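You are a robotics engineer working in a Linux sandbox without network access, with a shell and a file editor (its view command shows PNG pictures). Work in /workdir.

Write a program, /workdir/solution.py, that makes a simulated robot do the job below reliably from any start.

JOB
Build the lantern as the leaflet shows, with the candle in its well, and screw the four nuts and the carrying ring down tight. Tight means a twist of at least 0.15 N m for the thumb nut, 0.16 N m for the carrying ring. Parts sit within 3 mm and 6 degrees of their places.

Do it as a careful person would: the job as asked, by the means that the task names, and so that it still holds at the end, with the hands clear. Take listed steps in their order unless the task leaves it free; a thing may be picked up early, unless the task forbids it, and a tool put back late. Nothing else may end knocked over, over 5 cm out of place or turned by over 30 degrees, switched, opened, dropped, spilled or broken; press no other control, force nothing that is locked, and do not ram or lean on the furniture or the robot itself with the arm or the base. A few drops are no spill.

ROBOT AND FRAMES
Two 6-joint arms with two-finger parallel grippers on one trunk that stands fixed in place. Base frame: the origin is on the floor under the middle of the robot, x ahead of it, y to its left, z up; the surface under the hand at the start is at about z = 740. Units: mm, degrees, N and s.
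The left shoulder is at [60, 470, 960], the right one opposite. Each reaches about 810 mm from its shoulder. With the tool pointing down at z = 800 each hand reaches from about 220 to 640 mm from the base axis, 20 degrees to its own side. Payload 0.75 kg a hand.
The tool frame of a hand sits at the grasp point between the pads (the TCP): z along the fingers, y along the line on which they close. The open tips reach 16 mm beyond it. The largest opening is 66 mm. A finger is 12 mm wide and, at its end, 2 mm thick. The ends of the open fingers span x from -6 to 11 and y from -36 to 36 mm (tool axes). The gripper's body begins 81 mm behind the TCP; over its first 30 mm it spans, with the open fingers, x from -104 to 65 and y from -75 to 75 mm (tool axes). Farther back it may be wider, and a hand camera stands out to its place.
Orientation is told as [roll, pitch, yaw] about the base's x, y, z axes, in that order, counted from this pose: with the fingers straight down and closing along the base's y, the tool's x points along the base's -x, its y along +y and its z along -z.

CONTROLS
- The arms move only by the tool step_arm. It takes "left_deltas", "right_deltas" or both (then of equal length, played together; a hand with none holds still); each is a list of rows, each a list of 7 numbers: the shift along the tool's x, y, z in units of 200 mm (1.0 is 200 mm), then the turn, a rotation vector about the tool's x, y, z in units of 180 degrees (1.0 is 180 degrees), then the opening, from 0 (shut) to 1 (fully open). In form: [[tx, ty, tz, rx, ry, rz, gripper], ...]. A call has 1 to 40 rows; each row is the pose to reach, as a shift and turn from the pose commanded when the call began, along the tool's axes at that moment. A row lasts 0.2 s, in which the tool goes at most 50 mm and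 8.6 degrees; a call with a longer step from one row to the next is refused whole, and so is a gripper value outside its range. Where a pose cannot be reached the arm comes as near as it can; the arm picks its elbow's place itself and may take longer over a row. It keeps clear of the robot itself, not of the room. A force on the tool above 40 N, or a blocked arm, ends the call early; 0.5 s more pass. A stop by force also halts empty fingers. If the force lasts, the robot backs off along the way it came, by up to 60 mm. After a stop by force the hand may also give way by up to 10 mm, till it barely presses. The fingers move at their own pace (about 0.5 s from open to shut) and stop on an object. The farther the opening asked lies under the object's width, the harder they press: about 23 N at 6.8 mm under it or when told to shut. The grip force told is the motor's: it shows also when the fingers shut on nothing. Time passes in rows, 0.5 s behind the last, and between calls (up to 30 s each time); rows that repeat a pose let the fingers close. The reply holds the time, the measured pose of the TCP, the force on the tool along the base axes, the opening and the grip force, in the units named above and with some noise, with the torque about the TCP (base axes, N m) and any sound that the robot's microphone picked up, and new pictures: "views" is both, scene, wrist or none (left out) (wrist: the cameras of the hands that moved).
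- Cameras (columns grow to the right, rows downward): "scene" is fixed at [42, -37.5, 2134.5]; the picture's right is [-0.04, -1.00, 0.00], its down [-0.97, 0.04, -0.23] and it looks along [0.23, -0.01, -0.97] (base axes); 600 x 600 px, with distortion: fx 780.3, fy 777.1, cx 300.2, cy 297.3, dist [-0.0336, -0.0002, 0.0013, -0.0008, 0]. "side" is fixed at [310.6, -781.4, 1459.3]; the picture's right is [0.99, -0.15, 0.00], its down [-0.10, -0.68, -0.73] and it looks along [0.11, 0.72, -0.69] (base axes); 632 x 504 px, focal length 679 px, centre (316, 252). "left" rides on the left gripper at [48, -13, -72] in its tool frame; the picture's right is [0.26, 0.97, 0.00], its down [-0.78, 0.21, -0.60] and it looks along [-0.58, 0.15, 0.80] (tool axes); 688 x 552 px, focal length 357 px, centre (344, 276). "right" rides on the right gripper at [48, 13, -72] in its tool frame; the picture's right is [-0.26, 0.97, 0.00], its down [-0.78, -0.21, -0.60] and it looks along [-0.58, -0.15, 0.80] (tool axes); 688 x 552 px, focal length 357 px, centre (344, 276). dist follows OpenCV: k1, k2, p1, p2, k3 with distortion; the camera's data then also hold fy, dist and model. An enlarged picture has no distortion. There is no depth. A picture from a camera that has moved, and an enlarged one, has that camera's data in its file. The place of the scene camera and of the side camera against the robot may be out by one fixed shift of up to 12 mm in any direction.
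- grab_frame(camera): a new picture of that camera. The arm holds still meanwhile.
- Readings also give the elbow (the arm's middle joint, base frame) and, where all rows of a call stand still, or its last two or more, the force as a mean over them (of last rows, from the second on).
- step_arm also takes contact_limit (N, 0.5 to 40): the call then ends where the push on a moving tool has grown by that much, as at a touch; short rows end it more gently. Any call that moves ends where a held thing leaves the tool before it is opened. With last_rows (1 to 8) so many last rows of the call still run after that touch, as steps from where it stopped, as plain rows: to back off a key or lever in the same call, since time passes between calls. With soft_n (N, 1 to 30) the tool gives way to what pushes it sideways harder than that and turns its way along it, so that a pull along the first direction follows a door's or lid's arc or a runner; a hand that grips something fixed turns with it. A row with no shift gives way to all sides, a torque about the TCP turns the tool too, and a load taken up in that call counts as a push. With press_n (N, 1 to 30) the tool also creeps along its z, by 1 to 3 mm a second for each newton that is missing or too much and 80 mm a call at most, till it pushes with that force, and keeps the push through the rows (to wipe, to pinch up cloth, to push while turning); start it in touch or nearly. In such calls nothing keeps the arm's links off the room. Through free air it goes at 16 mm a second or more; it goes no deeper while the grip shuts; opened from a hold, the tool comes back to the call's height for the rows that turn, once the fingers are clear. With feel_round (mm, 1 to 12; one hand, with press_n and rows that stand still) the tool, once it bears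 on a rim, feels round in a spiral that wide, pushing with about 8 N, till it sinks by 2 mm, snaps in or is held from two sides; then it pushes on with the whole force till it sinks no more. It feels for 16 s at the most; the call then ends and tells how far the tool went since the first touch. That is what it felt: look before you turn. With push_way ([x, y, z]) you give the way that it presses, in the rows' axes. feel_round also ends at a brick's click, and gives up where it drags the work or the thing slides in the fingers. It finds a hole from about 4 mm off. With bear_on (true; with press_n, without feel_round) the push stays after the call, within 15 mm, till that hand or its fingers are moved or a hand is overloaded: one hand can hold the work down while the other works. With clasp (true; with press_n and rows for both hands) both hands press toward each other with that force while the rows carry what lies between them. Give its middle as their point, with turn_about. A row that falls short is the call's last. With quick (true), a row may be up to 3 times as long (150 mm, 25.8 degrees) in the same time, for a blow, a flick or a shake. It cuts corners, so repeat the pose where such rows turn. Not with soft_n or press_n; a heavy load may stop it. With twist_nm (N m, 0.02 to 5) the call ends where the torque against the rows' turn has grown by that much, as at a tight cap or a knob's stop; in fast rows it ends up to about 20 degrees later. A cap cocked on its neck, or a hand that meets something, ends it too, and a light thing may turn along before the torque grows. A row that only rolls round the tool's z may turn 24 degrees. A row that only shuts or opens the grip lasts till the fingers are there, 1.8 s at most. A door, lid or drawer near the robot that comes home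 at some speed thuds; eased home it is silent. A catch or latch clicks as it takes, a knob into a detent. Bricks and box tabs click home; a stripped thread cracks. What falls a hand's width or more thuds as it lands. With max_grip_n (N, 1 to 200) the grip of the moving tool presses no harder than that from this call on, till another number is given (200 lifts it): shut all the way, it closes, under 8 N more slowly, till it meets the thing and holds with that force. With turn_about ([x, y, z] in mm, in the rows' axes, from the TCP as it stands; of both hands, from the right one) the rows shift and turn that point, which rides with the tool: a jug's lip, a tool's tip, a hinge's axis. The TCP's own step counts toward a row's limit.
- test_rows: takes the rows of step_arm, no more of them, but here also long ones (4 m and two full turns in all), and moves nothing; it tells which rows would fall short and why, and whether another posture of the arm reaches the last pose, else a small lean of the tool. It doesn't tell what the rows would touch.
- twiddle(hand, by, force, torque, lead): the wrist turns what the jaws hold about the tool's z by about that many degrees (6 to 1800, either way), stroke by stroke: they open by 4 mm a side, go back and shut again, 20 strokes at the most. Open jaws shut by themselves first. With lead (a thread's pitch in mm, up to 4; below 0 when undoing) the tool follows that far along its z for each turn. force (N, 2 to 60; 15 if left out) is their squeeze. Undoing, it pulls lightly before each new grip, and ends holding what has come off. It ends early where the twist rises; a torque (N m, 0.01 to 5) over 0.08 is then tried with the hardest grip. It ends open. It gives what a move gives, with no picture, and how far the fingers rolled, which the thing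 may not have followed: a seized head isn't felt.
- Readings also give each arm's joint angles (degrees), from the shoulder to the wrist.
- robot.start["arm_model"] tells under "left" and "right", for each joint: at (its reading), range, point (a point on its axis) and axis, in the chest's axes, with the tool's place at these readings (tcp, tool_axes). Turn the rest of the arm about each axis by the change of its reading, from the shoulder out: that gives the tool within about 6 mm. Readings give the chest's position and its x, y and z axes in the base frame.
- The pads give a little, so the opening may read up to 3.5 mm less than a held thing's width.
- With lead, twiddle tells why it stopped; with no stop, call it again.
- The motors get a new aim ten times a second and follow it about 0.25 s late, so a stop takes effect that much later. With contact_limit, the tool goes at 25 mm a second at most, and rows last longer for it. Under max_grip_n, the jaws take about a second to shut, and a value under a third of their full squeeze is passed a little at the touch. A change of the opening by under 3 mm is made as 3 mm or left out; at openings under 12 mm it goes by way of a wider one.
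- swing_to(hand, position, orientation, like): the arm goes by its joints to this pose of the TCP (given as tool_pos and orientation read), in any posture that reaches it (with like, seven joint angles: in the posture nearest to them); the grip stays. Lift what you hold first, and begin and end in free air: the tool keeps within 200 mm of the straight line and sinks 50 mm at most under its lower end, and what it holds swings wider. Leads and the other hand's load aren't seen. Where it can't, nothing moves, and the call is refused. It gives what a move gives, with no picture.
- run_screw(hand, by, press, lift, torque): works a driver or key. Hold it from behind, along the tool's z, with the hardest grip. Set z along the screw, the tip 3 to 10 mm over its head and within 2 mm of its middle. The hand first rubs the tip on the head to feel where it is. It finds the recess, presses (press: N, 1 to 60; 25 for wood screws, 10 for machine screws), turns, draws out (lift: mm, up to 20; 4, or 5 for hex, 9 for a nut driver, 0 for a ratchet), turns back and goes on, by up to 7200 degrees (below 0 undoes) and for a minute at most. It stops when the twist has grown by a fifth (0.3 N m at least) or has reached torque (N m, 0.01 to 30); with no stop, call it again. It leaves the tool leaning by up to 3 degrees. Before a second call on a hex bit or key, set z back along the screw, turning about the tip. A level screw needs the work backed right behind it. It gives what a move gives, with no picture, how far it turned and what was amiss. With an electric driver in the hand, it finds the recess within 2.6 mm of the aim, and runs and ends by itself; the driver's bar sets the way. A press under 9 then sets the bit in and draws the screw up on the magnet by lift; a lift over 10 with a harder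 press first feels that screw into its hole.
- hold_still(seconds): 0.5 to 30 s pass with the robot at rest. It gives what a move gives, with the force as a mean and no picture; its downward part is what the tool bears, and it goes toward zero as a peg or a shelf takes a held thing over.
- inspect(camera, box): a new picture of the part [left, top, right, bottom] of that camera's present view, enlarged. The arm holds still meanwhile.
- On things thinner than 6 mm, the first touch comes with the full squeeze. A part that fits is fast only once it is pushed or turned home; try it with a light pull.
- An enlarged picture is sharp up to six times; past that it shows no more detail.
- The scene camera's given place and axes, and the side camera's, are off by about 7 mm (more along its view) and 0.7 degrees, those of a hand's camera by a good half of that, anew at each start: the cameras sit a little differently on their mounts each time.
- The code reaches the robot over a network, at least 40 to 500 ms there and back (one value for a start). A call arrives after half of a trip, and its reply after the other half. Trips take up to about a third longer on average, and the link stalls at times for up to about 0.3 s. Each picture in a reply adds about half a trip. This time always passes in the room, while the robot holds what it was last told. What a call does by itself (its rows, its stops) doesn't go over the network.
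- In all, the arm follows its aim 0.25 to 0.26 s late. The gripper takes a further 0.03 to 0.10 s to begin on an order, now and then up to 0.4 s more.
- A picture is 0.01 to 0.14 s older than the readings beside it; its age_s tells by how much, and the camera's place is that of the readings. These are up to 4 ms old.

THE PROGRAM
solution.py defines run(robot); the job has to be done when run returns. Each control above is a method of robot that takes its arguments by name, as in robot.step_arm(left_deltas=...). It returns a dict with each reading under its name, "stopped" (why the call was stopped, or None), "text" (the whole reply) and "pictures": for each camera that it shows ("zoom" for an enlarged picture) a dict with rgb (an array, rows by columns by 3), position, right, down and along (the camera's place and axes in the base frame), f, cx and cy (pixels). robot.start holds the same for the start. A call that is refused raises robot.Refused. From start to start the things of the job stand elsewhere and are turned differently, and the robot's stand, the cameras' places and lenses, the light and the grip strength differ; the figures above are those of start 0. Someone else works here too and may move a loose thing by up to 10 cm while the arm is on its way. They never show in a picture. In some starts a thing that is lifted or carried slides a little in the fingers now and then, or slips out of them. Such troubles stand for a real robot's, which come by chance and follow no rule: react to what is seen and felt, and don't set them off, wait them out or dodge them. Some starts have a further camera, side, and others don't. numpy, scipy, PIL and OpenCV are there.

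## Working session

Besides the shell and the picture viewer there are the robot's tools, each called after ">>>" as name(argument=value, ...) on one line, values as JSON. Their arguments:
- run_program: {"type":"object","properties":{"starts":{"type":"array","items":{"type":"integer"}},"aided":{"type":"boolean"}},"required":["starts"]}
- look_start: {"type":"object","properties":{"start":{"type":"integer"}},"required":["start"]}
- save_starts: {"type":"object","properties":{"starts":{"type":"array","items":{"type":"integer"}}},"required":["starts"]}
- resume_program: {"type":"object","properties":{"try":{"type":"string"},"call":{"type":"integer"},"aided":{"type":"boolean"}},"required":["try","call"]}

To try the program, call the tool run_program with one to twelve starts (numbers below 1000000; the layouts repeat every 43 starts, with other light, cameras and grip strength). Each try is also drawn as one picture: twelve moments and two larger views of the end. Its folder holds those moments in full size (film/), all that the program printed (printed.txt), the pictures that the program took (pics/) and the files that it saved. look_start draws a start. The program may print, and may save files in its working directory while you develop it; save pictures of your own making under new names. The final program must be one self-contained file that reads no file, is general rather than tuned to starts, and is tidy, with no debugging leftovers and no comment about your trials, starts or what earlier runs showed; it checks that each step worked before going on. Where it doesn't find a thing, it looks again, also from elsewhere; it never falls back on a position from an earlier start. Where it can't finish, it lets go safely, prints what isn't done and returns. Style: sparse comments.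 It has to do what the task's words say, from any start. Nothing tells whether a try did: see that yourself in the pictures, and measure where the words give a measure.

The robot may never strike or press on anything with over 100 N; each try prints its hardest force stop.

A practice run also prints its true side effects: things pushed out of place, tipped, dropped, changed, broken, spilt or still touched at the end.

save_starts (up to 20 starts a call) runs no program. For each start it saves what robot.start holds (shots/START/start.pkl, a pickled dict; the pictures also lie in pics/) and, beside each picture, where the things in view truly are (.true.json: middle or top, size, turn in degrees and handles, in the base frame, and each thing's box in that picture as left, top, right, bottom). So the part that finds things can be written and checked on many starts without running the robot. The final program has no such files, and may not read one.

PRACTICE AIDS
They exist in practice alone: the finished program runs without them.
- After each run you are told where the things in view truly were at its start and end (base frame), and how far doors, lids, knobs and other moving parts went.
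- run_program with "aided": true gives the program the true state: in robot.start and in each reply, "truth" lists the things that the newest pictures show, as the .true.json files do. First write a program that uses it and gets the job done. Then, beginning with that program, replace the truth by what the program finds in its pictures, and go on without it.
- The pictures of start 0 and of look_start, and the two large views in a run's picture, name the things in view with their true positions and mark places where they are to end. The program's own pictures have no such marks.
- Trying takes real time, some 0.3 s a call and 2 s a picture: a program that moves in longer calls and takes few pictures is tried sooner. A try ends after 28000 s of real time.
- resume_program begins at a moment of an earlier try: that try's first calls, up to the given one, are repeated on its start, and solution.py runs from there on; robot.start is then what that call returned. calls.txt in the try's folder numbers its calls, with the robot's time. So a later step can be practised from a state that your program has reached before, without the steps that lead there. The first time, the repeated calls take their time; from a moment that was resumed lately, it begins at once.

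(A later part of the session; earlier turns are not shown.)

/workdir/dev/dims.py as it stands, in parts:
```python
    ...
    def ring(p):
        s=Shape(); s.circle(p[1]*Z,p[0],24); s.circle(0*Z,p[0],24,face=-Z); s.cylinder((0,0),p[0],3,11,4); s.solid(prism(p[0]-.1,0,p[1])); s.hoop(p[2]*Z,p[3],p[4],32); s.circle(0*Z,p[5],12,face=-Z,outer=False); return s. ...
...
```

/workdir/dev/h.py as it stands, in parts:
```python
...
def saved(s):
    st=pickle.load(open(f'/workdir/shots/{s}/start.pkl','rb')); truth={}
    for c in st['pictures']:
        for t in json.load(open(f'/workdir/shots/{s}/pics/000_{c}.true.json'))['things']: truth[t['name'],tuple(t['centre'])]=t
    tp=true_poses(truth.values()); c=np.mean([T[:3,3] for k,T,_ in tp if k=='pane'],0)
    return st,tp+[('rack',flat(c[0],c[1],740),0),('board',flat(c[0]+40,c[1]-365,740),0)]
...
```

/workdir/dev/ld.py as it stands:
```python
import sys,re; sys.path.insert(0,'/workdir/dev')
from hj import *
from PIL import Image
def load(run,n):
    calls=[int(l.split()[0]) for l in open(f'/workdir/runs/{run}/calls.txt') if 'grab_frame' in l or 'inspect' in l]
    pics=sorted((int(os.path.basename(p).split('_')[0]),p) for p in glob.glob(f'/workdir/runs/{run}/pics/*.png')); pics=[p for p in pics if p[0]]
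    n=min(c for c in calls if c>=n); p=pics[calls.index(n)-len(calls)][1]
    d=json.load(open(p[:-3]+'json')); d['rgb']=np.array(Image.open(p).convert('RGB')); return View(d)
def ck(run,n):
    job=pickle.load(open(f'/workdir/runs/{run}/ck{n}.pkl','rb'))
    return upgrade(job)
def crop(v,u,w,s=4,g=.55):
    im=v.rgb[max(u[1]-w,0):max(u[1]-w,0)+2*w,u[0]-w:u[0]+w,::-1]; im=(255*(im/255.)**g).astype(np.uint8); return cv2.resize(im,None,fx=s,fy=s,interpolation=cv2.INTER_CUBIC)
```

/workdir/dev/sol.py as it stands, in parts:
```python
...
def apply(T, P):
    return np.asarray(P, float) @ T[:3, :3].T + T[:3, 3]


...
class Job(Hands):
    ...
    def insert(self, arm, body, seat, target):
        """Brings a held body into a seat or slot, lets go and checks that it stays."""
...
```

```bash
cd /workdir && grep -n "^PAD\|^TIP\|TIP,\|PAD =" dev/src/*.py | head; grep -c "PLAN ring.* w6 " runs/03[1-8]*/log.txt | grep -v ":0"; grep -h "trouble in" runs/03[1258]*/printed.txt | sed -E 's/.*trouble in //' | sort | uniq -c | sort -rn | head -40; W=200 dev/lg 038_start58 80 100; W=200 dev/lg 038_start58 355 385;  W=200 dev/lg 038_start74 1040 1062 -s; W=200 dev/lg 038_start74 1108 1135 -s
```

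```text
dev/src/10_geom.py:15:MAX_GAP, TIP, TABLE = 66.0, 17.3, 740.0
dev/src/10_geom.py:16:PAD = np.array([2.0, 0, TIP - 2])
dev/src/20_shapes.py:275:    levels = ((TIP, -2.5, 9.8, 0, 2.3), (-38, -22, 24, 3, 24), (-52, -27, 27, 4, 26), (-81, -19, 19, 5, 26))
runs/031_start13/log.txt:1
runs/033_start1/log.txt:2
runs/033_start21/log.txt:1
runs/034_start20/log.txt:2
runs/035_start14/log.txt:3
runs/038_start58/log.txt:5
     15 install: the nut is not where it was
     11 search: the nut was not found
      9 install: the ring has moved
      9 ferry: the nut is not where it was
      9 ferry: the cowl cannot be brought to its place
      7 install: the arm was stopped on its way
      7 ferry: the post cannot be brought to its place
      6 ferry: the pane cannot be brought to its place
      4 ferry: the ring was not grasped
      4 ferry: the ring has moved
      3 move_base: the base is not where it was
      3 install: the post does not sit in its place
      2 screw: the nut is not where it was
      2 screw: the nut is not in the fingers
      2 screw: the nut did not come tight
      2 install: the roof is not where it was
      2 install: the post was not seen in the hand
      2 install: the post has moved
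      2 install: the candle is not where it was
      2 ferry: the ring is not where it was
      2 ferry: the pane was not grasped
      2 ferry: the nut has moved
      1 set_down: the nut is not where it was
      1 set_down: the arm was stopped on its way
      1 search: the base was not found
      1 put_back: the pane is not in the fingers
      1 move_base: the base did not arrive
      1 lower: the post was not seen in the hand
      1 lower: the post did not go home
      1 install: the roof does not sit in its place
      1 install: the nut has moved
      1 install: the nut does not sit in its place
      1 install: the cowl is not where it was
      1 install: the candle was not seen in the hand
      1 ferry: the post has moved
      1 ferry: the nut was not grasped
      1 ferry: the nut cannot be brought to its place
      1 ferry: the arm was stopped on its way
      1 enter: the ring was not seen in the hand
83 LOOK r v84 base:0.88/163 post:0.82/49 | miss [2.5,-2.5,-0.3,-1.4,-1,0.3] true [383,58,819] z759.0 y-179 t0 B[333,8,819] y90 t0
87 LOOK r v88 base:0.81/230 roof:1.00/16 post:0.76/49 | miss [3.6,-3.1,-1,-1.5,-1.5,0.3] true [383,59,819] z759.0 y-179 t0
87 TROUBLE the post does not sit in its place
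87 > recover
87 > free_hands
89 > install post
89 > search 
89 PLAN post left cost 1.5 tilt 2/0 camz -0.00 w22 spot [0,0,62] to [384,59,759]
92 LOOK l v93 base:0.91/233 roof:0.94/231 post:0.90/84 | miss [0.9,-1.5,-0.9,-0.9,-0.3,0.3] true [383,59,819] z759.0 y-179 t0
92 CHECKPOINT 93 t162.4 post
92 > install post
92 > search 
92 PLAN post right cost 3.1 tilt 12/12 camz -0.21 w22 spot [0,0,78] to [284,59,759]
95 LOOK r v96 base+:1.00/67 post:0.91/122 | at [511.8,-129.2,809.8] y-90 true [510,-130,810] z750.0 y-90 t0
355 LOOK r v356 base+:0.87/82
357 > enter right roof roof
360 LOOK r v361 base+:0.00/0! roof:0.81/115 | miss [-1.8,-1.2,17.5,0.1,0.3,0.3] true [332,5,931] z896.0 y-1 t0 B[331,5,819] y89 t0
362 LOOK r v363 base+:0.00/0! roof:0.85/115 | miss [-1.2,-0.2,10.1,0.1,0.2,-1] true [331,5,923] z889.0 y-2 t0 B[331,5,819] y89 t0
362 > lower right roof roof 
364 LOOK r v365 base+:0.00/0! roof:0.86/112 | miss [-0.3,-1.5,0.4,-0,-0.1,-0.1] true [332,6,913] z879.0 y-1 t0 B[331,5,819] y89 t0
368 LOOK r v369 roof:0.96/143 | miss [2.2,-2,0.1,-0.1,-0.1,1.2] true [332,6,913] z879.0 y-1 t0
368 TROUBLE the roof does not sit in its place
368 > recover
368 > free_hands
370 > install roof
370 > search 
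370 PLAN roof left cost 0.9 tilt 0/0 camz -0.00 w34 spot [0,0,27] to [332,4,879]
373 LOOK l v374 roof:0.95/134 | miss [1.9,-1.6,0.1,-0.1,-0.1,1.2] true [332,6,913] z879.0 y-1 t0
373 CHECKPOINT 374 t640.4 roof
373 > install cowl
373 > search 
373 PLAN cowl left cost 2.2 tilt 12/12 camz -0.21 w54 spot [0,-0,5] to [333,6,923]
375 LOOK l v376 cowl:1.00/58 | at [547.3,74.9,748] y-0 true [546,74,748] z740.0 y78 t0
383 LOOK l v384 roof:0.91/80 cowl:0.95/55 | miss [-2.6,-1.5,35.8,-0.1,-1.2,-0] true [329,5,967] z958.0 y63 t1
383 > enter left cowl cowl
#1040  R 2r [0,0,0,0,0,0,0] -> t1611.0 [400.6,-26.2,907.8] [3.7,0.8,-147.7] F[3.95,4.85,-0.23] M[0,0.07,0.09] gap 18.9 g26.9
#1041  R 1r [0,0.1,-0,-0,0,-0.3,0] -> t1611.8 [400.6,-26.2,907.8] [3.7,0.8,-147.7] F[3.5,4.5,1] M[0,0.07,0.08] gap 18.9 g27.2
#1042  R 4r [0,0,0,-0,-0,3,0] -> t1613.2 [400.5,-26.1,907.8] [3.8,0.9,-148.5] F[3.5,2.3,-0.3] M[-0.08,0.02,0.32] gap 18.9 g26.7
#1043  hold_still {'seconds': 0.5} -> t1614.3 [400.4,-26.2,907.9] [3.8,1,-148.9] F[3.12,2.4,0.11] M[-0.1,0,0.29] gap 18.9 g26.5
#1044  hold_still {'seconds': 0.5} -> t1615.3 [400.4,-26.2,907.9] [3.7,1,-149.2] F[3.09,2.68,0.12] M[-0.04,0,0.23] gap 18.9 g26.8
#1045  hold_still {'seconds': 0.5} -> t1616.4 [400.4,-26.3,907.9] [3.7,1,-149.4] F[3,2.32,0.21] M[-0.06,0.01,0.24] gap 18.9 g27.0
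#1046  hold_still {'seconds': 0.5} -> t1617.5 [400.4,-26.4,907.9] [3.7,1,-149.5] F[2.8,2.4,0.12] M[-0.03,-0.02,0.21] gap 18.9 g27.5
TIGHTEN 0.242
#1047  R 1r [0.1,0.2,-0,-0.1,0,-1.2,0] -> t1618.3 [397.8,-26.2,911.1] [3.9,0.5,-149.2] F[-4.6,-5.7,-8.5] M[-0.06,-0.07,0.1] gap 18.9 g26.6
#1048  R 2r [0,0,0,0,0,0,31] -> t1619.5 [398.1,-25,912.5] [3.7,0.7,-149.2] F[-1.29,-1.73,-1.88] M[-0.09,0.02,-0.03] gap 30.9 g0.1
#1049  R 4r [0.3,1,-20,-0,-0.1,0.1,31] -> t1620.9 [398.8,-24.3,929.2] [3.7,0.9,-149.4] F[-0.3,-0.6,-0.9] M[0.09,-0.02,-0.04] gap 30.9 g0.0
LOOK r v1050 base+:0.70/250 nut:0.69/55 | miss [-0.4,0.4,-0.1,0.4,-0.9,0] true [401,-25,893] z887.0 y-37 t0 B[335,-50,819] y155 t0
#1051  R 5r [-4.2,3.8,-36.5,-0.4,-0.9,0.3,31] -> t1623.6 [395.7,-28.8,973.8] [3.8,0.8,-149.8] F[-1.5,-2.4,-1.1] M[0.04,-0.04,0.03] gap 30.9 g0.0
CHECKPOINT 1051 t1623.6 nut
> install nut
> search 
PLAN nut left cost 0.5 tilt 0/0 camz 0.00 w20.5 spot [0,0,7] to [309,20,893]
#1052  R 35r [-539.5,427.1,-129.3,-1.3,-8.3,-133.1,31] -> t1631.3 [137.9,-665,1116.9] [-5.6,-6.5,-15.9] F[-0.3,-1.5,1.5] M[0.05,0.03,0.05] gap 30.9 g0.0
#1053  R 1r [9.3,1.7,-3.4,2,0.6,3.3,31] -> t1632.3 [129.5,-659.9,1118.9] [-7.1,-6.5,-19.3] F[0.5,-2.3,0.6] M[0.07,-0.01,0.04] gap 30.9 g0.0
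#1054  L 25r [-349.8,-315.4,340.8,12.3,1.2,50.9,38.5] -> t1638.0 [589.3,534.7,793.2] [-0.9,-3.7,-31.2] F[0.9,0.5,16.6] M[-0.11,0.27,-0.03] gap 39.0 g0.8
LOOK l v1055 nut:0.37/54! | at [578.6,540.1,746.5] y-0 true [401,-25,893] z887.0 y-37 t0
DISCOVER nut False [684,459,746]
TROUBLE the nut is not where it was
> recover
> free_hands
#1056  L 23r [438.6,-140.2,-356.8,-13.3,-0.4,-50.9,38.5] -> t1644.2 [127.7,660.4,1120.2] [7.7,-6.3,19.6] F[1.1,1.5,2.4] M[-0.09,0.03,0.01] gap 38.9 g0.1
> install nut
> search 
DISCOVER nut True [641,-305,746] nut:0.90/60
PLAN nut right cost 2.0 tilt 12/12 camz -0.21 w20.5 spot [-0,0,7] to [308,21,893]
#1061  R 29r [-324,543.2,308.5,-9,-7.5,-39.2,38.5] -> t1652.0 [636.3,-317.7,776.4] [-4.7,-9.2,20.3] F[1.7,1.3,0.3] M[-0.03,0.08,-0.01] gap 38.9 g0.0
LOOK r v1062 nut:0.84/56 | at [640.9,-304.9,746.5] y0 true [641,-310,746] z740.0 y146 t0
#1108  L 2r [-0.4,5.1,1.5,-0.8,-0.5,0.7,31] -> t1733.9 [298.7,14.3,918.8] [2.3,3.4,97.6] F[1.7,-2.1,-1.5] M[-0.04,-0.05,0.02] gap 31.5 g0.1
#1109  L 2r [0,0,0,0,0,0,0] -> t1735.1 [298.9,14.5,918.9] [2.3,3.4,97.5] F[1.5,-2.67,-0.25] M[0.06,-0.01,0] gap 18.6 g27.7
#1110  L 1r [-9.6,0,17.9,-1.1,-3.2,-0.3,0] -> t1735.9 [297.8,15.2,918.2] [2.3,3.1,97.4] F[2.5,-7.1,8.2] M[-0.2,-0.14,0.04] gap 18.6 g27.2
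#1111  L {'twist_nm': 0.15} 28r [0,0,0,-0,0,-44,0] -> t1742.1 [287.6,14.9,916.6] [3.5,-0.9,140.9] F[-2.5,-1.6,11.7] M[0.12,-0.03,0.01] gap 18.6 g27.0
#1112  L 1r [-1,8.7,-5.6,-0.4,0.7,0.5,0] -> t1742.9 [287.6,14.8,916.7] [3.5,-0.8,140.7] F[-1.8,2.9,4.1] M[-0.04,-0.03,0.05] gap 18.6 g26.8
#1113  L 2r [0,0,0,0,0,0,31] -> t1744.1 [287.9,15,916.6] [3.4,-0.8,140.7] F[-0.91,1.02,1.15] M[0.07,0.06,0.02] gap 30.6 g0.0
#1114  L 4r [1.2,2.4,-28.6,-0.6,1.4,0.2,31] -> t1745.5 [288.3,14.6,929.2] [3.3,-1.2,140.6] F[0.4,-0.1,-1.7] M[-0.07,-0.03,0.02] gap 30.6 g0.0
#1115  L 15r [0,0,0,-0,0,44.5,31] -> t1749.1 [289.9,13.3,932.8] [2.6,2.3,96.1] F[2.4,-4.7,0] M[0.07,0.03,-0.01] gap 30.6 g0.0
LOOK l v1116 base+:0.13/71! nut:0.79/53 | miss [8.6,-1.2,3.6,0.7,-0.3,0] true [294,19,897] z890.0 y-15 t0 B[288,-52,819] y131 t0
#1117  L 2r [0.5,-8.4,1,1.2,1.7,-1.2,31] -> t1751.0 [298.4,13.6,931.5] [1.8,3.6,97.6] F[2.2,-5.3,0] M[0.07,0.07,0] gap 30.6 g0.0
#1118  L 2r [-1.6,4.3,25.5,-0.9,-1.2,0.7,31] -> t1752.0 [296.8,13.1,924.3] [1.7,4.2,97.2] F[-0.2,2.7,9.5] M[0.04,0.14,-0.03] gap 30.6 g0.1
#1119  L 2r [-1.3,-0.7,4.2,-0.2,-0.6,-0.6,31] -> t1753.2 [296.8,13.2,924.2] [1.7,4.2,97.2] F[-0.5,0.3,11.5] M[-0.04,0.14,-0.06] gap 30.6 g0.1
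#1120  L 2r [-0.3,-0.7,3.5,-0.2,-0.5,-0.2,31] -> t1754.2 [296.8,13.1,924.1] [1.8,4.1,97.6] F[-1,3.3,13.8] M[-0.06,0.12,-0.08] gap 30.5 g0.1
#1121  L 2r [-1.3,-0.8,6.1,0,-0.4,0.5,31] -> t1755.1 [297,13,924] [1.9,4.1,97.3] F[-1.9,5.3,19] M[0.1,0.28,-0.03] gap 30.7 g0.4
#1122  L 2r [0,0,0,0,0,0,0] -> t1756.3 [291,9.2,923.9] [1.8,4.3,96.6] F[-2.54,2.49,19.38] M[0.13,0.07,-0.01] gap 0.0 g21.5
TROUBLE the nut is not in the fingers
> recover
> free_hands
#1123  L 1r [2.3,5.2,-1.8,0,0.2,0.6,0] -> t1757.1 [290.9,9.1,924] [1.7,4.3,96.5] F[-2.9,5,16.2] M[0.02,0.02,0] gap 0.0 g21.1
#1124  L 2r [0,0,0,0,0,0,12] -> t1758.3 [294.6,9.7,924.1] [1.7,4.5,96.9] F[-0.89,3.14,16.76] M[0.06,0.07,-0.02] gap 11.9 g0.1
#1125  L 5r [5.9,-0.8,-64.9,0.7,1.8,0.1,12] -> t1759.9 [292.9,9.2,960.3] [2.2,3.2,96.3] F[-0.1,1.3,-1.8] M[-0.1,0.01,-0.03] gap 12.0 g0.1
#1126  L 28r [-650.9,99.8,-195.4,-3.7,-15.7,75.9,12] -> t1766.2 [127,660.3,1115.1] [6.3,-6.3,20] F[-0.4,1.5,2] M[-0.04,-0.01,0.01] gap 12.0 g0.1
> screw nut
#1130  L 30r [88.2,-675.8,87.7,1.6,14.4,-75.5,31] -> t1787.3 [283.6,16,935.1] [2.3,2.3,96.2] F[1.3,-0.3,0.8] M[0.06,0.06,0.02] gap 31.0 g0.1
LOOK l v1131 base+:0.70/119 nut:0.72/53 | miss [0.4,-0.2,3.2,0.6,-0.3,-0] true [294,19,897] z890.0 y-10 t0
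#1132  L 2r [0.2,-6,2,0.4,1.3,-0.4,31] -> t1788.8 [289.6,16.4,927.4] [1.9,3.3,96.8] F[-0.1,-1.5,0.8] M[0.1,0.03,0] gap 31.0 g0.1
#1133  L 2r [0.2,3.1,16.7,-0.3,-0.4,0.3,31] -> t1789.8 [287.7,15.6,915.9] [2.1,3.4,96.6] F[0.2,-0.5,1.6] M[0.07,0.01,-0.01] gap 31.0 g0.0
#1134  L 2r [0,0,0,0,0,0,0] -> t1791.0 [288,15.8,915.5] [2.1,3.4,96.7] F[0.2,0.24,3.7] M[0.05,0.01,-0.01] gap 18.7 g26.7
#1135  L 1r [-3.8,0.4,7.4,-0.4,-1.1,-0.1,0] -> t1792.0 [288,15.7,915.4] [2.1,3.5,96.6] F[1.8,-2.3,12.4] M[0.09,0.02,0.04] gap 18.7 g27.1
```

```bash
cd /workdir && W=200 dev/lg 038_start74 0 45 | grep -E "DISCOVER|IDENT|TROUBLE"; cat > /tmp/st.py <<'E'
import sys; sys.path.insert(0,'/workdir/dev')
from ld import *
R=[]
for s in range(43):
    st,tp=saved(s)
    big=np.vstack([apply(T,SHAPES[k].points) for k,T,_ in tp if k in('base','rack','board','roof')])[:,:2]
    sm=np.array([T[:2,3] for k,T,_ in tp if k in('nut','cowl','candle')])
    rack=[T for k,T,_ in tp if k=='rack'][0][:2,3]
    R.append(np.r_[sm.min(0)-big.min(0),sm.max(0)-big.max(0),sm.min(0)-rack,sm.max(0)-rack,big.min(0)-rack,big.max(0)-rack])
R=np.array(R); print(R.min(0)); print(R.max(0))
E
python3 /tmp/st.py; grep -h "DISCOVER ring True" runs/03[1258]*/log.txt | sed -E 's/^ *//' | awk '{print $4$5$6}' | tr '\n' ' '
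```

```text
1 DISCOVER base True [372,-53,819] base:0.89/406
1 DISCOVER rack False [555,-210,750] rack+:0.11/1149! rack+:0.16/514! rack+:0.21/1144!
1 DISCOVER board True [535,-217,758] board+:0.87/711
1 DISCOVER roof True [467,-381,774] roof:0.99/263
1 DISCOVER rack True [506,150,750] rack+:0.88/1103
1 DISCOVER candle True [395,371,778] candle:0.99/89
1 DISCOVER cowl True [616,-22,748] cowl:1.00/64
1 DISCOVER nut True [289,-185,746] nut:0.91/56
1 DISCOVER nut True [396,-262,747] nut:0.84/57
1 DISCOVER nut True [359,-377,747] nut:0.85/60
1 DISCOVER nut True [577,534,747] nut:0.40/57! nut:0.62/21
1 DISCOVER ring True [291,-294,748] ring:0.94/118
[-122.48   22.74 -284.07  -68.9  -233.   -575.   -108.    -11.   -237.57 -647.15   99.8    57.9 ]
[  66.55  328.64   97.2   167.1   -96.   -202.    204.    225.    -99.8  -526.78  215.74   57.9 ]
[258.0,-378.0,748.0] [391.0,-179.0,748.0] [365.0,-252.0,748.0] [277.0,-378.0,748.0] [243.0,-226.0,748.0] [306.0,-189.0,749.0] [375.0,-115.0,748.0] [421.0,-43.0,749.0] [365.0,-262.0,748.0] [615.0,-196.0,748.0] [464.0,-343.0,748.0] [266.0,-358.0,748.0] [232.0,-245.0,749.0] [304.0,-186.0,749.0] [331.0,-395.0,749.0] [430.0,-42.0,748.0] [616.0,-197.0,748.0] [243.0,-374.0,749.0] [238.0,-72.0,748.0] [412.0,-256.0,749.0] [464.0,-344.0,748.0] [285.0,-290.0,748.0] [563.0,-340.0,748.0] [305.0,-186.0,748.0] [407.0,-319.0,748.0] [301.0,36.0,748.0] [411.0,-144.0,748.0] [301.0,-48.0,748.0] [280.0,-368.0,748.0] [594.0,-53.0,748.0] [577.0,-62.0,748.0] [566.0,-44.0,748.0] [291.0,-294.0,748.0] [560.0,-330.0,748.0] [633.0,-180.0,748.0] [419.0,-219.0,749.0] [320.0,-177.0,748.0] [313.0,-106.0,748.0] 
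```

```bash
cd /workdir && cat dev/src/40_world.py
```

```text
# ---------------------------------------------------------------- what is where

FIT_NOISE = np.diag([0.08, 0.08, 0.08, 0.03, 0.03, 0.03]) ** 2
EDGE_ON_NOISE = np.diag([1.5, 0.08, 1.5, 0.03, 1.5, 0.03]) ** 2
ROUGH_NOISE = np.diag([1, 1, 2, 0.4, 0.4, 0.3]) ** 2


class Frame:
    """A pose in its parent's frame. Its error is six states of the world's Kalman filter."""

    def __init__(self, world, local, parent, sd):
        self.world, n = world, len(world.P)
        self.at = slice(n, n + 6)
        world.P = np.pad(world.P, (0, 6))
        world.frames.append(self)
        self.put(local, parent, sd)

    @property
    def T(self):
        return self.local if self.parent is None else self.parent.T @ self.local

    @property
    def p(self):
        return self.T[:3, 3]

    def put(self, local, parent, sd):
        self.local, self.parent = local, parent
        self.world.P[self.at] = self.world.P[:, self.at] = 0
        self.loosen(sd)

    def loosen(self, sd, about=np.eye(4)):
        A = adjoint(about)
        self.world.P[self.at, self.at] += A @ np.diag(np.square(sd)) @ A.T

    def attach(self, parent):
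        local, J = self.T, self.jacobian()
        if parent is not None:
            local, J = inv(parent.T) @ local, self.jacobian_in(parent)
        A = np.eye(len(self.world.P))
        A[self.at] = J
        self.local, self.parent, self.world.P = local, parent, A @ self.world.P @ A.T

    def own_jacobian(self):
        return np.eye(6)

    def jacobian(self):
        J = np.zeros((6, len(self.world.P)))
        if self.parent is not None:
            J = adjoint(inv(self.local)) @ self.parent.jacobian()
        J[:, self.at] = self.own_jacobian()
        return J

    def jacobian_in(self, other):
        return self.jacobian() - adjoint(inv(self.T) @ other.T) @ other.jacobian()

    def doubt_in(self, other):
        H = self.jacobian_in(other)
        return H @ self.world.P @ H.T

    def correct(self, x):
        self.local = self.local @ twist(x)

    def under(self, other):
        return self is other or (self.parent is not None and self.parent.under(other))


class Joints(Frame):
    """The wrist's flange, from the joints' readings and their unknown offsets."""

    def __init__(self, world, hand, q):
        self.hand, self.q, self.offsets = hand, q, np.zeros(6)
        root = Frame(world, pose(shoulder(hand)), None, (4, 4, 4, 0.3, 0.3, 0.3))
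        super().__init__(world, np.eye(4), root, (1, 1, 1.3, 2, 2.5, 2.5))
        self.correct(0)

    def correct(self, x):
        self.offsets = self.offsets + x
        self.local = shifted(forward(self.hand, self.q + self.offsets), -shoulder(self.hand))

    def own_jacobian(self):
        T, axes, points = chain(self.hand, self.q + self.offsets)
        return np.hstack([np.radians(np.cross(axes, T[:3, 3] - points)) @ T[:3, :3], axes @ T[:3, :3]]).T


class Body(Frame):
    def __init__(self, world, kind):
        super().__init__(world, np.eye(4), None, np.ones(6))
        self.kind, self.shape = kind, SHAPES[kind]
        self.found, self.tumbled, self.ferried, self.seat, self.pinch = False, False, 0, None, None

    @property
    def middle(self):
        return apply(self.T, self.shape.middle)

    def solids(self):
        return [(self.T, s) for s in self.shape.solids]

    def load(self):
        """This body and all that stands on it."""
        return [self] + [b for group in self.world.parts.values() for b in group if b is not self and b.under(self)]

    def nudge(self, shift, turn, lift=0.0, lean=0.0):
        """Allows for a move along the table, and perhaps a little off it."""
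        self.loosen((shift, shift, lift, lean, lean, turn), inv(self.T) @ pose(self.middle))
        if lean_of(self.T) > 30:
            self.loosen((0.3, 0.3, 0.3, 2, 2, 12))

    def slacken(self, by, slide=0):
        """Allows for a held body's shifting and turning between the pads."""
        turn = 0.4 if self.kind in ("nut", "cowl") else 1.0
        sd = by * np.array([0.8, 0.25, 0.6, turn, turn, 0.5 * turn]) + slide * np.array([2, 0, 2, 0, 6, 0])
        self.loosen(sd, inv(self.local) @ pose(PAD))
        self.loosen((0, 0, 0, 0, 0, 6 * by * (self.kind == "ring")))

    def square(self, tool):
        """Allows for the pads' laying a held body flat between them."""
        local = inv(tool.T) @ self.T
        at, squeezed = apply(local @ self.pinch, PAD), local[:3, :3] @ self.pinch[:3, 1]
        self.put(shifted(turned(local, np.degrees(np.cross(squeezed, Y)), at), -at[1] * Y), tool, np.zeros(6))
        self.slacken(1.5)

    def mishaps(self):
        """Shifts and widens the estimate, in turn, for each way in which the body may have slipped or been pushed."""
        P, local, held = self.world.P, self.local, self.parent in self.world.tools
        for level, sag in ((1, 0), (3, 0), (1.5, 13), (1.5, 24))[:4 if held else 2]:
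            self.world.P = P.copy()
            if held:
                self.local = shifted(local, -sag * self.parent.T[2, :3] * (1, 0, 1))
                self.slacken(2.5, level)
            else:
                self.nudge(3.4 * level, 7 * level, *2 * [0.7 * level * (self.parent is not None)])
            yield level + sag / 12

    def rest(self, T, shift=2.0, turn=2.0):
        self.put(T, None, np.zeros(6))
        on_top = apply(T, self.shape.points)[:, 2].min() > TABLE + 4
        self.nudge(shift, turn, *((1.5, 10) if on_top else (0.1, 0.03) if lean_of(T) < 1 else (0.7, 6)))
        self.seat = None
        for body in self.load():
            body.found = True

    def forget(self):
        self.put(self.T, None, np.ones(6))
        self.seat = None
        for body in self.load():
            body.found = False


class Seat:
    """Where a part belongs, and how far above that it first meets what guides it."""

    def __init__(self, kind, parent, local, period, entry):
        self.kind, self.parent, self.local, self.period, self.entry = kind, parent, local, period, entry
        self.bite = {"ring": 1.3, "nut": 2.5, "candle": 2.5}.get(kind, 4.5)
        self.leeway = 6.0 if kind == "pane" else 2.9
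        self.thread, self.tight = kind in ("nut", "ring"), False

    @property
    def T(self):
        return self.parent.T @ self.local

    @property
    def body(self):
        return next((b for b in self.parent.world.parts[self.kind] if b.seat is self), None)

    @property
    def holder(self):
        return self.parent.parent or self.parent

    @property
    def done(self):
        return self.body is not None and self.tight == self.thread

    @property
    def empty(self):
        return not any(b.found and b.parent not in b.world.tools and norm(b.p - self.T[:3, 3]) < 15
                       for b in self.parent.world.parts[self.kind])

    def targets(self, T=None):
        T = self.T if T is None else T
        return [T @ flat(0, 0, (self.entry - 4) * self.thread, yaw) for yaw in range(0, 360, self.period or 15)]

    def nearest(self, body):
        yaw = yaw_of(inv(self.T) @ body.T)
        return self.T @ flat(0, 0, 0, yaw - wrap(yaw, self.period) if self.period else yaw)

    def miss(self, body):
        return untwist(inv(self.nearest(body)) @ body.T)

    def sunk(self, body):
        """How far a body's foot has gone in; of a wide one, its highest corner."""
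        P = body.shape.points * (self.kind in ("pane", "roof"))
        return self.entry - apply(inv(self.T) @ body.T, P[P[:, 2] < 0.1])[:, 2].max()

    def guides(self, body):
        x = self.miss(body)
        return (norm(x[:2]) < self.leeway + 0.6 and 0.6 * self.bite < self.sunk(body) < self.entry + 4
                and norm(x[3:5]) < 12 and abs(x[5]) < (25 if self.kind == "post" else 6))

    def holds(self, body):
        x = self.miss(body)
        return norm(x[:2]) < self.leeway and abs(x[2]) < 2.7 and norm(x[3:]) < 5.5

    def takes(self, body):
        return self.guides(body) if self.thread else self.holds(body)


class World:
    def __init__(self):
        self.P, self.frames, self.arms = np.zeros((0, 0)), [], {}
        self.parts = {kind: [Body(self, kind) for _ in range(4 if kind in ("post", "pane", "nut") else 1)]
                      for kind in SHAPES}
        base, roof, board, rack = map(self.one, ("base", "roof", "board", "rack"))
        self.seats = {
            "post": [Seat("post", base, flat(50 * a, 50 * b, 19, 180 + 90 * k), 360, 138) for k, (a, b) in enumerate(CORNERS)],
            "candle": [Seat("candle", base, flat(0, 0, 19), 0, 5)],
            "pane": [Seat("pane", base, flat(0, 0, 24, 90 * k) @ flat(0, 50, 0), 180, 115) for k in range(4)],
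            "roof": [Seat("roof", base, flat(0, 0, 139), 90, 18)],
            "cowl": [Seat("cowl", roof, flat(0, 0, 44), 0, 24)],
            "nut": [Seat("nut", base, flat(50 * a, 50 * b, 147), 0, 10) for a, b in CORNERS],
            "ring": [Seat("ring", roof, flat(0, 0, 60), 0, 8)]}
        self.slots = {"post": [Seat("post", board, flat(35 * a, 35 * b, 10), 90, 26) for a, b in CORNERS],
                      "pane": [Seat("pane", rack, flat(x, 0, 6, 90), 180, 14) for x in (-75, -25, 25, 75)]}
        for kind, sd in (("post", (0.5, 0.5, 0.2, 0.1, 0.1, 1)), ("pane", (1, 0.4, 0.2, 1, 0.1, 0.3))):
            for body, slot in zip(self.parts[kind], self.slots[kind]):
                body.put(slot.local, slot.parent, sd)

    @property
    def bodies(self):
        return [b for group in self.parts.values() for b in group if b.found]

    @property
    def tools(self):
        return [arm.tool for arm in self.arms.values()]

    def one(self, kind):
        return self.parts[kind][0]

    def absorb(self, H, cov, x, info):
        """Takes in the best twist x of a measurement with the prior cov and the information info."""
        prior = np.linalg.inv(cov)
        gain = self.P @ H.T @ prior
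        self.P = self.P - gain @ (cov - np.linalg.inv(info + prior)) @ gain.T
        self.P = (self.P + self.P.T) / 2
        step = gain @ x
        for frame in self.frames:
            frame.correct(step[frame.at])

    def assume(self, body, T, sd):
        """Takes in that a body lies within sd of the pose T, which rides with its parent."""
        H = body.jacobian_in(body.parent)
        cov, info = H @ self.P @ H.T + FIT_NOISE, np.diag(1 / np.square(sd))
        self.absorb(H, cov, np.linalg.solve(info + np.linalg.inv(cov), info @ untwist(inv(body.T) @ T)), info)

    def screens(self, camera, but=()):
        """What may hide an edge: solids in the camera's frame, each with a margin."""
        back = inv(camera.T)
        found = [(back @ T, s, 0.5) for b in self.bodies if b not in but and not b.shape.clear for T, s in b.solids()]
        found.append((back, PLATFORM, 3))
        for arm in self.arms.values():
            if camera is arm.camera:
                found += [(back @ T, s, -2 if but and but[0].shape.clear else 0.6) for T, s in arm.fingers(arm.T)]
            else:
                found += [(back @ T, s, 1.5 if arm.held in but else 5) for T, s in arm.solids()]
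        return found

    def obstructed(self, point, eyes, but, arm=None):
        """How much stands between a point and each of these places of a camera: from 0 to 2."""
        solids = [pair for b in self.bodies if b is not but and not b.shape.clear for pair in b.solids()]
        solids += arm.solids() if arm else []
        return sum(np.any([0 * eyes[:, 0]] + [s.hides(apply(inv(T), eyes), apply(inv(T), point), margin) for T, s in solids], 0)
                   for margin in (1, 7))

    @staticmethod
    def unhidden(view, P, screens):
        """Which of the points P, in the camera's frame, show in the view."""
        ok = (P[:, 2] > 15) & view.inside(view.pixels(P))
        rays, far = unit(P), norm(P)
        for T, solid, margin in screens:
            middle = apply(T, solid.middle)
            reach = solid.radius + margin
            near = ok & (norm(np.cross(rays, middle)) < reach) & (far > norm(middle) - reach)
            if near.any():
                back = inv(T)
                ok[near] = ~solid.hides(apply(back, P[near]), back[:3, 3], margin)
        return ok

    def edges(self, view, parts, screens):
        """A function that gives the visible edge points of some rigidly joined shapes at a pose."""
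        def visible(T):
            found = []
            for k, (shape, local) in enumerate(parts):
                P, G, group = shape.outline(inv(T @ local)[:3, 3])
                found.append((apply(local, P), G @ local[:3, :3].T, group + 100 * k))
            P, G, group = map(np.concatenate, zip(*found))
            own = [(T @ local, s, -0.15) for shape, local in parts if not shape.clear for s in shape.solids]
            ok = self.unhidden(view, apply(T, P), screens + own)
            return P[ok], G[ok], group[ok]
        return visible

    def fit(self, view, camera, bodies, noise=FIT_NOISE, near=None):
        """Fits bodies as one rigid group, looking no farther than near (mm and degrees) if that is given."""
        first = bodies[0]
        H = first.jacobian_in(camera)
        # a small thing's distance is poorly told by its size in the picture
        depth = np.r_[apply(inv(first.T), camera.p) - first.shape.middle, 0, 0, 0] * 0.08 / first.shape.radius
        cov = spread = H @ self.P @ H.T + noise + np.outer(depth, depth)
        if near is not None:
            A = adjoint(pose(first.shape.middle))
            spread = np.linalg.inv(np.linalg.inv(cov) + np.linalg.inv(A @ np.diag(np.repeat(near, 3) ** 2.0) @ A.T))
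        edges = self.edges(view, [(b.shape, inv(first.T) @ b.T) for b in bodies], self.screens(camera, bodies))
        fit = match(view, inv(camera.T) @ first.T, edges, cov, spread)
        fit.H, fit.cov = H, cov
        return fit

    def prefer(self, view, camera, body, others, bonus, noise=FIT_NOISE):
        """Moves a body to one of some other local poses if that fits clearly better. Tells whether it did."""
        options, scores = [body.local] + others, []
        for body.local in options:
            fit = self.fit(view, camera, [body], noise)
            scores.append(fit.hits - 0.65 * fit.count - 0.3 * fit.surprise + bonus * (not scores))
        body.local = options[int(np.argmax(scores))]
        return body.local is not options[0]

    def rewind(self, view, camera, body):
        """Turns a body's estimate about its axis to where it fits best."""
        body.loosen((0, 0, 0, 0, 0, 8))
        self.prefer(view, camera, body, [body.local @ flat(0, 0, 0, yaw) for yaw in range(20, 180, 20)], 0)

    def measure(self, view, camera, bodies, least=0.55, wary=False, **options):
        """As fit, and a good fit corrects the estimate. If wary, a poor fit gives way to a clearly better one farther off."""
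        body, fit = bodies[0], self.fit(view, camera, bodies, **options)
        fit.good, kept = fit.passes(least), (self.P, body.local)
        for level in body.mishaps() if wary else ():
            if fit.good and fit.share > 0.72:
                break
            other = self.fit(view, camera, bodies, **options)
            better = other.merit > fit.merit + fit.good * (4 + 0.08 * fit.count)
            if better and other.passes(least + 0.08) and other.hits > 12 + 4 * level:
                fit, other.good, kept = other, True, (self.P, body.local)
        self.P, body.local = kept
        if fit.good:
            self.absorb(fit.H, fit.cov, fit.x, fit.info)
        return fit
```

```bash
cd /workdir && for f in runs/02[4-7]*/log.txt runs/03[1258]*/log.txt; do awk -v f=$f '/PLAN/{p=$2} /^#[0-9]/{l=$0} /held thing left/{split(l,a,"->"); print f, p, substr(l,1,18), substr(a[2],1,40)}' $f; done | sed 's/runs.//; s/.log.txt//'; for r in runs/02[67]_* runs/03[1258]_*; do t=$(tail -1 $r/printed.txt); case "$t" in DONE*) ;; *) echo "$r: $(grep trouble $r/printed.txt | head -4 | sed -E 's/.*trouble in //' | tr '\n' ';') $t";; esac; done | cut -c1-260
```

```text
025_start0 nut #637 [1707] R  4r   t1128.1 [353.8, -75.7, 908.9] [0.8, 2.2
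025_start0 nut #738 [2077] L  4r   t1320.6 [230.8, 24.5, 908.7] [-0.9, 1.9
025_start15 ring #990 [3182] R  6r   t1944.4 [388.5, -163.8, 767.0] [-3.4, -
025_start3 nut #826 [2533] R  4r   t1464.1 [337.7, -106.8, 912.2] [-2.7, 1
025_start8 pane #268 [574] L  35r   t466.2 [460.1, 215.9, 886.5] [-13.9, 75
027_start19 ring #1702 [5998] R  3r  t2650.8 [308.7, -300.3, 784.8] [-0.8, 4
027_start19 ring #1731 [6043] R  25  t2701.2 [399.4, -419.0, 974.5] [7.9, -1
031_start17 cowl #392 [917] L  20r   t688.7 [545.9, 340.4, 779.5] [2.1, 11.7
031_start17 nut #1288 [4458] L  4r  t1999.4 [369.5, 34.7, 911.0] [1.0, 0.2,
031_start22 cowl #447 [1091] L  17r  t802.1 [292.1, 66.1, 1029.3] [0.9, 1.9,
031_start22 nut #1188 [4049] L  4r  t1919.3 [324.0, 22.3, 912.0] [1.6, 0.6,
031_start22 nut #1235 [4265] L  4r  t1979.3 [324.7, 28.5, 909.9] [1.1, 0.9,
031_start22 nut #1303 [4590] L  4r  t2064.8 [322.9, 38.4, 909.9] [1.3, 1.0,
031_start22 nut #1496 [5430] L  4r  t2374.2 [224.9, 35.3, 911.8] [1.0, 1.1,
032_start38 nut #702 [2371] R  13r  t1161.4 [363.8, -181.3, 963.6] [-3.8, -
032_start40 nut #456 [1284] R  21r  t898.5 [254.6, -241.8, 960.7] [0.8, 22.
032_start7 nut #734 [2700] L  4r   t1410.6 [469.0, 112.5, 905.5] [-0.5, -5
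032_start7 nut #947 [3709] L  4r   t1794.2 [319.5, 108.6, 906.6] [-0.6, -5
032_start7 nut #1002 [3973] L  4r  t1874.8 [315.4, 102.0, 907.9] [-0.6, -4
032_start7 nut #1061 [4190] L  4r  t1967.0 [310.5, 95.9, 907.2] [-0.9, -5.
035_start14 nut #1156 [5267] R  4r  t2302.9 [251.2, -60.3, 908.2] [-0.5, -2
035_start14 nut #1332 [6104] R  4r  t2661.0 [362.5, -72.0, 909.9] [-0.9, -2
035_start14 nut #1372 [6304] R  4r  t2727.9 [367.3, -73.1, 908.6] [-0.6, -2
035_start18 nut #667 [2214] R  4r   t1056.7 [244.2, -135.7, 907.7] [0.8, -2
035_start25 cowl #431 [1314] L  18r  t787.1 [412.5, 270.9, 1008.0] [-1.2, -1
035_start33 post #186 [470] R  15r   t359.5 [497.1, -150.5, 1011.8] [2.4, -1
035_start38 nut #84 [186] L  35r [  t141.6 [466.8, 63.9, 899.2] [-0.6, 17.7
038_start74 post #164 [414] R  17r   t257.2 [408.5, -14.4, 1002.3] [-4.6, -9
runs/026_start0: install: the nut is not where it was;ferry: the nut cannot be brought to its place;ferry: the nut cannot be brought to its place;ferry: the nut cannot be brought to its place; NOT DONE nut t1259 [0.25, 0.24, 0.25, 0.25, 0.24, 0.2]
runs/026_start32: install: the nut is not where it was;install: the ring is not where it was;ferry: the ring cannot be brought to its place;ferry: the ring cannot be brought to its place; NOT DONE ring t1495 [0.24, 0.26, 0.28, 0.32, 0.34, 0.31, 0.33, 0.29]
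runs/027_start0: install: the candle is not where it was;install: the ring has moved;screw: the ring is not where it was;ferry: the ring cannot be brought to its place; NOT DONE ring t2480 [0.21, 0.22, 0.13, 0.16, 0.19, 0.18, 0.22, 0.21, 0.16, 0.2, 0.2, 0.2, 0
runs/027_start5: screw: the nut did not come tight;install: the nut is not where it was;ferry: the ring has moved;ferry: the ring cannot be brought to its place; NOT DONE ring t1708 [0.26, 0.25, 0.26, 0.25, 0.24, 0.24, 0.26, 0.24, 0.26, 0.2, 0.2, 0.24]
runs/027_start6: ferry: the post cannot be brought to its place;ferry: the post cannot be brought to its place;ferry: the post cannot be brought to its place;ferry: the post cannot be brought to its place; NOT DONE post t622 []
runs/031_start38: screw: the nut is not where it was;install: the nut is not where it was;install: the nut is not where it was;install: the nut is not where it was; stopped
runs/031_start7: ferry: the post has moved;install: the post has moved; NOT DONE post t2537 []
runs/032_start14: install: the post does not sit in its place;install: the nut is not where it was;search: the nut was not found;search: the nut was not found; stopped
runs/032_start28: ferry: the pane was not grasped;ferry: the pane was not grasped;ferry: the arm was stopped on its way;put_back: the pane is not in the fingers; stopped
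runs/032_start38: install: the post does not sit in its place;install: the roof is not where it was;install: the arm was stopped on its way;ferry: the nut cannot be brought to its place; stopped
runs/035_start31: ferry: the cowl cannot be brought to its place;ferry: the cowl cannot be brought to its place;ferry: the cowl cannot be brought to its place;ferry: the cowl cannot be brought to its place; stopped
runs/035_start33: lower: the post was not seen in the hand;install: the arm was stopped on its way;ferry: the post cannot be brought to its place;ferry: the post cannot be brought to its place; stopped
runs/035_start38: move_base: the base did not arrive;move_base: the base is not where it was;move_base: the base is not where it was;move_base: the base is not where it was; stopped
runs/038_start82: set_down: the arm was stopped on its way;set_down: the nut is not where it was;ferry: the nut is not where it was;ferry: the nut is not where it was; stopped
```

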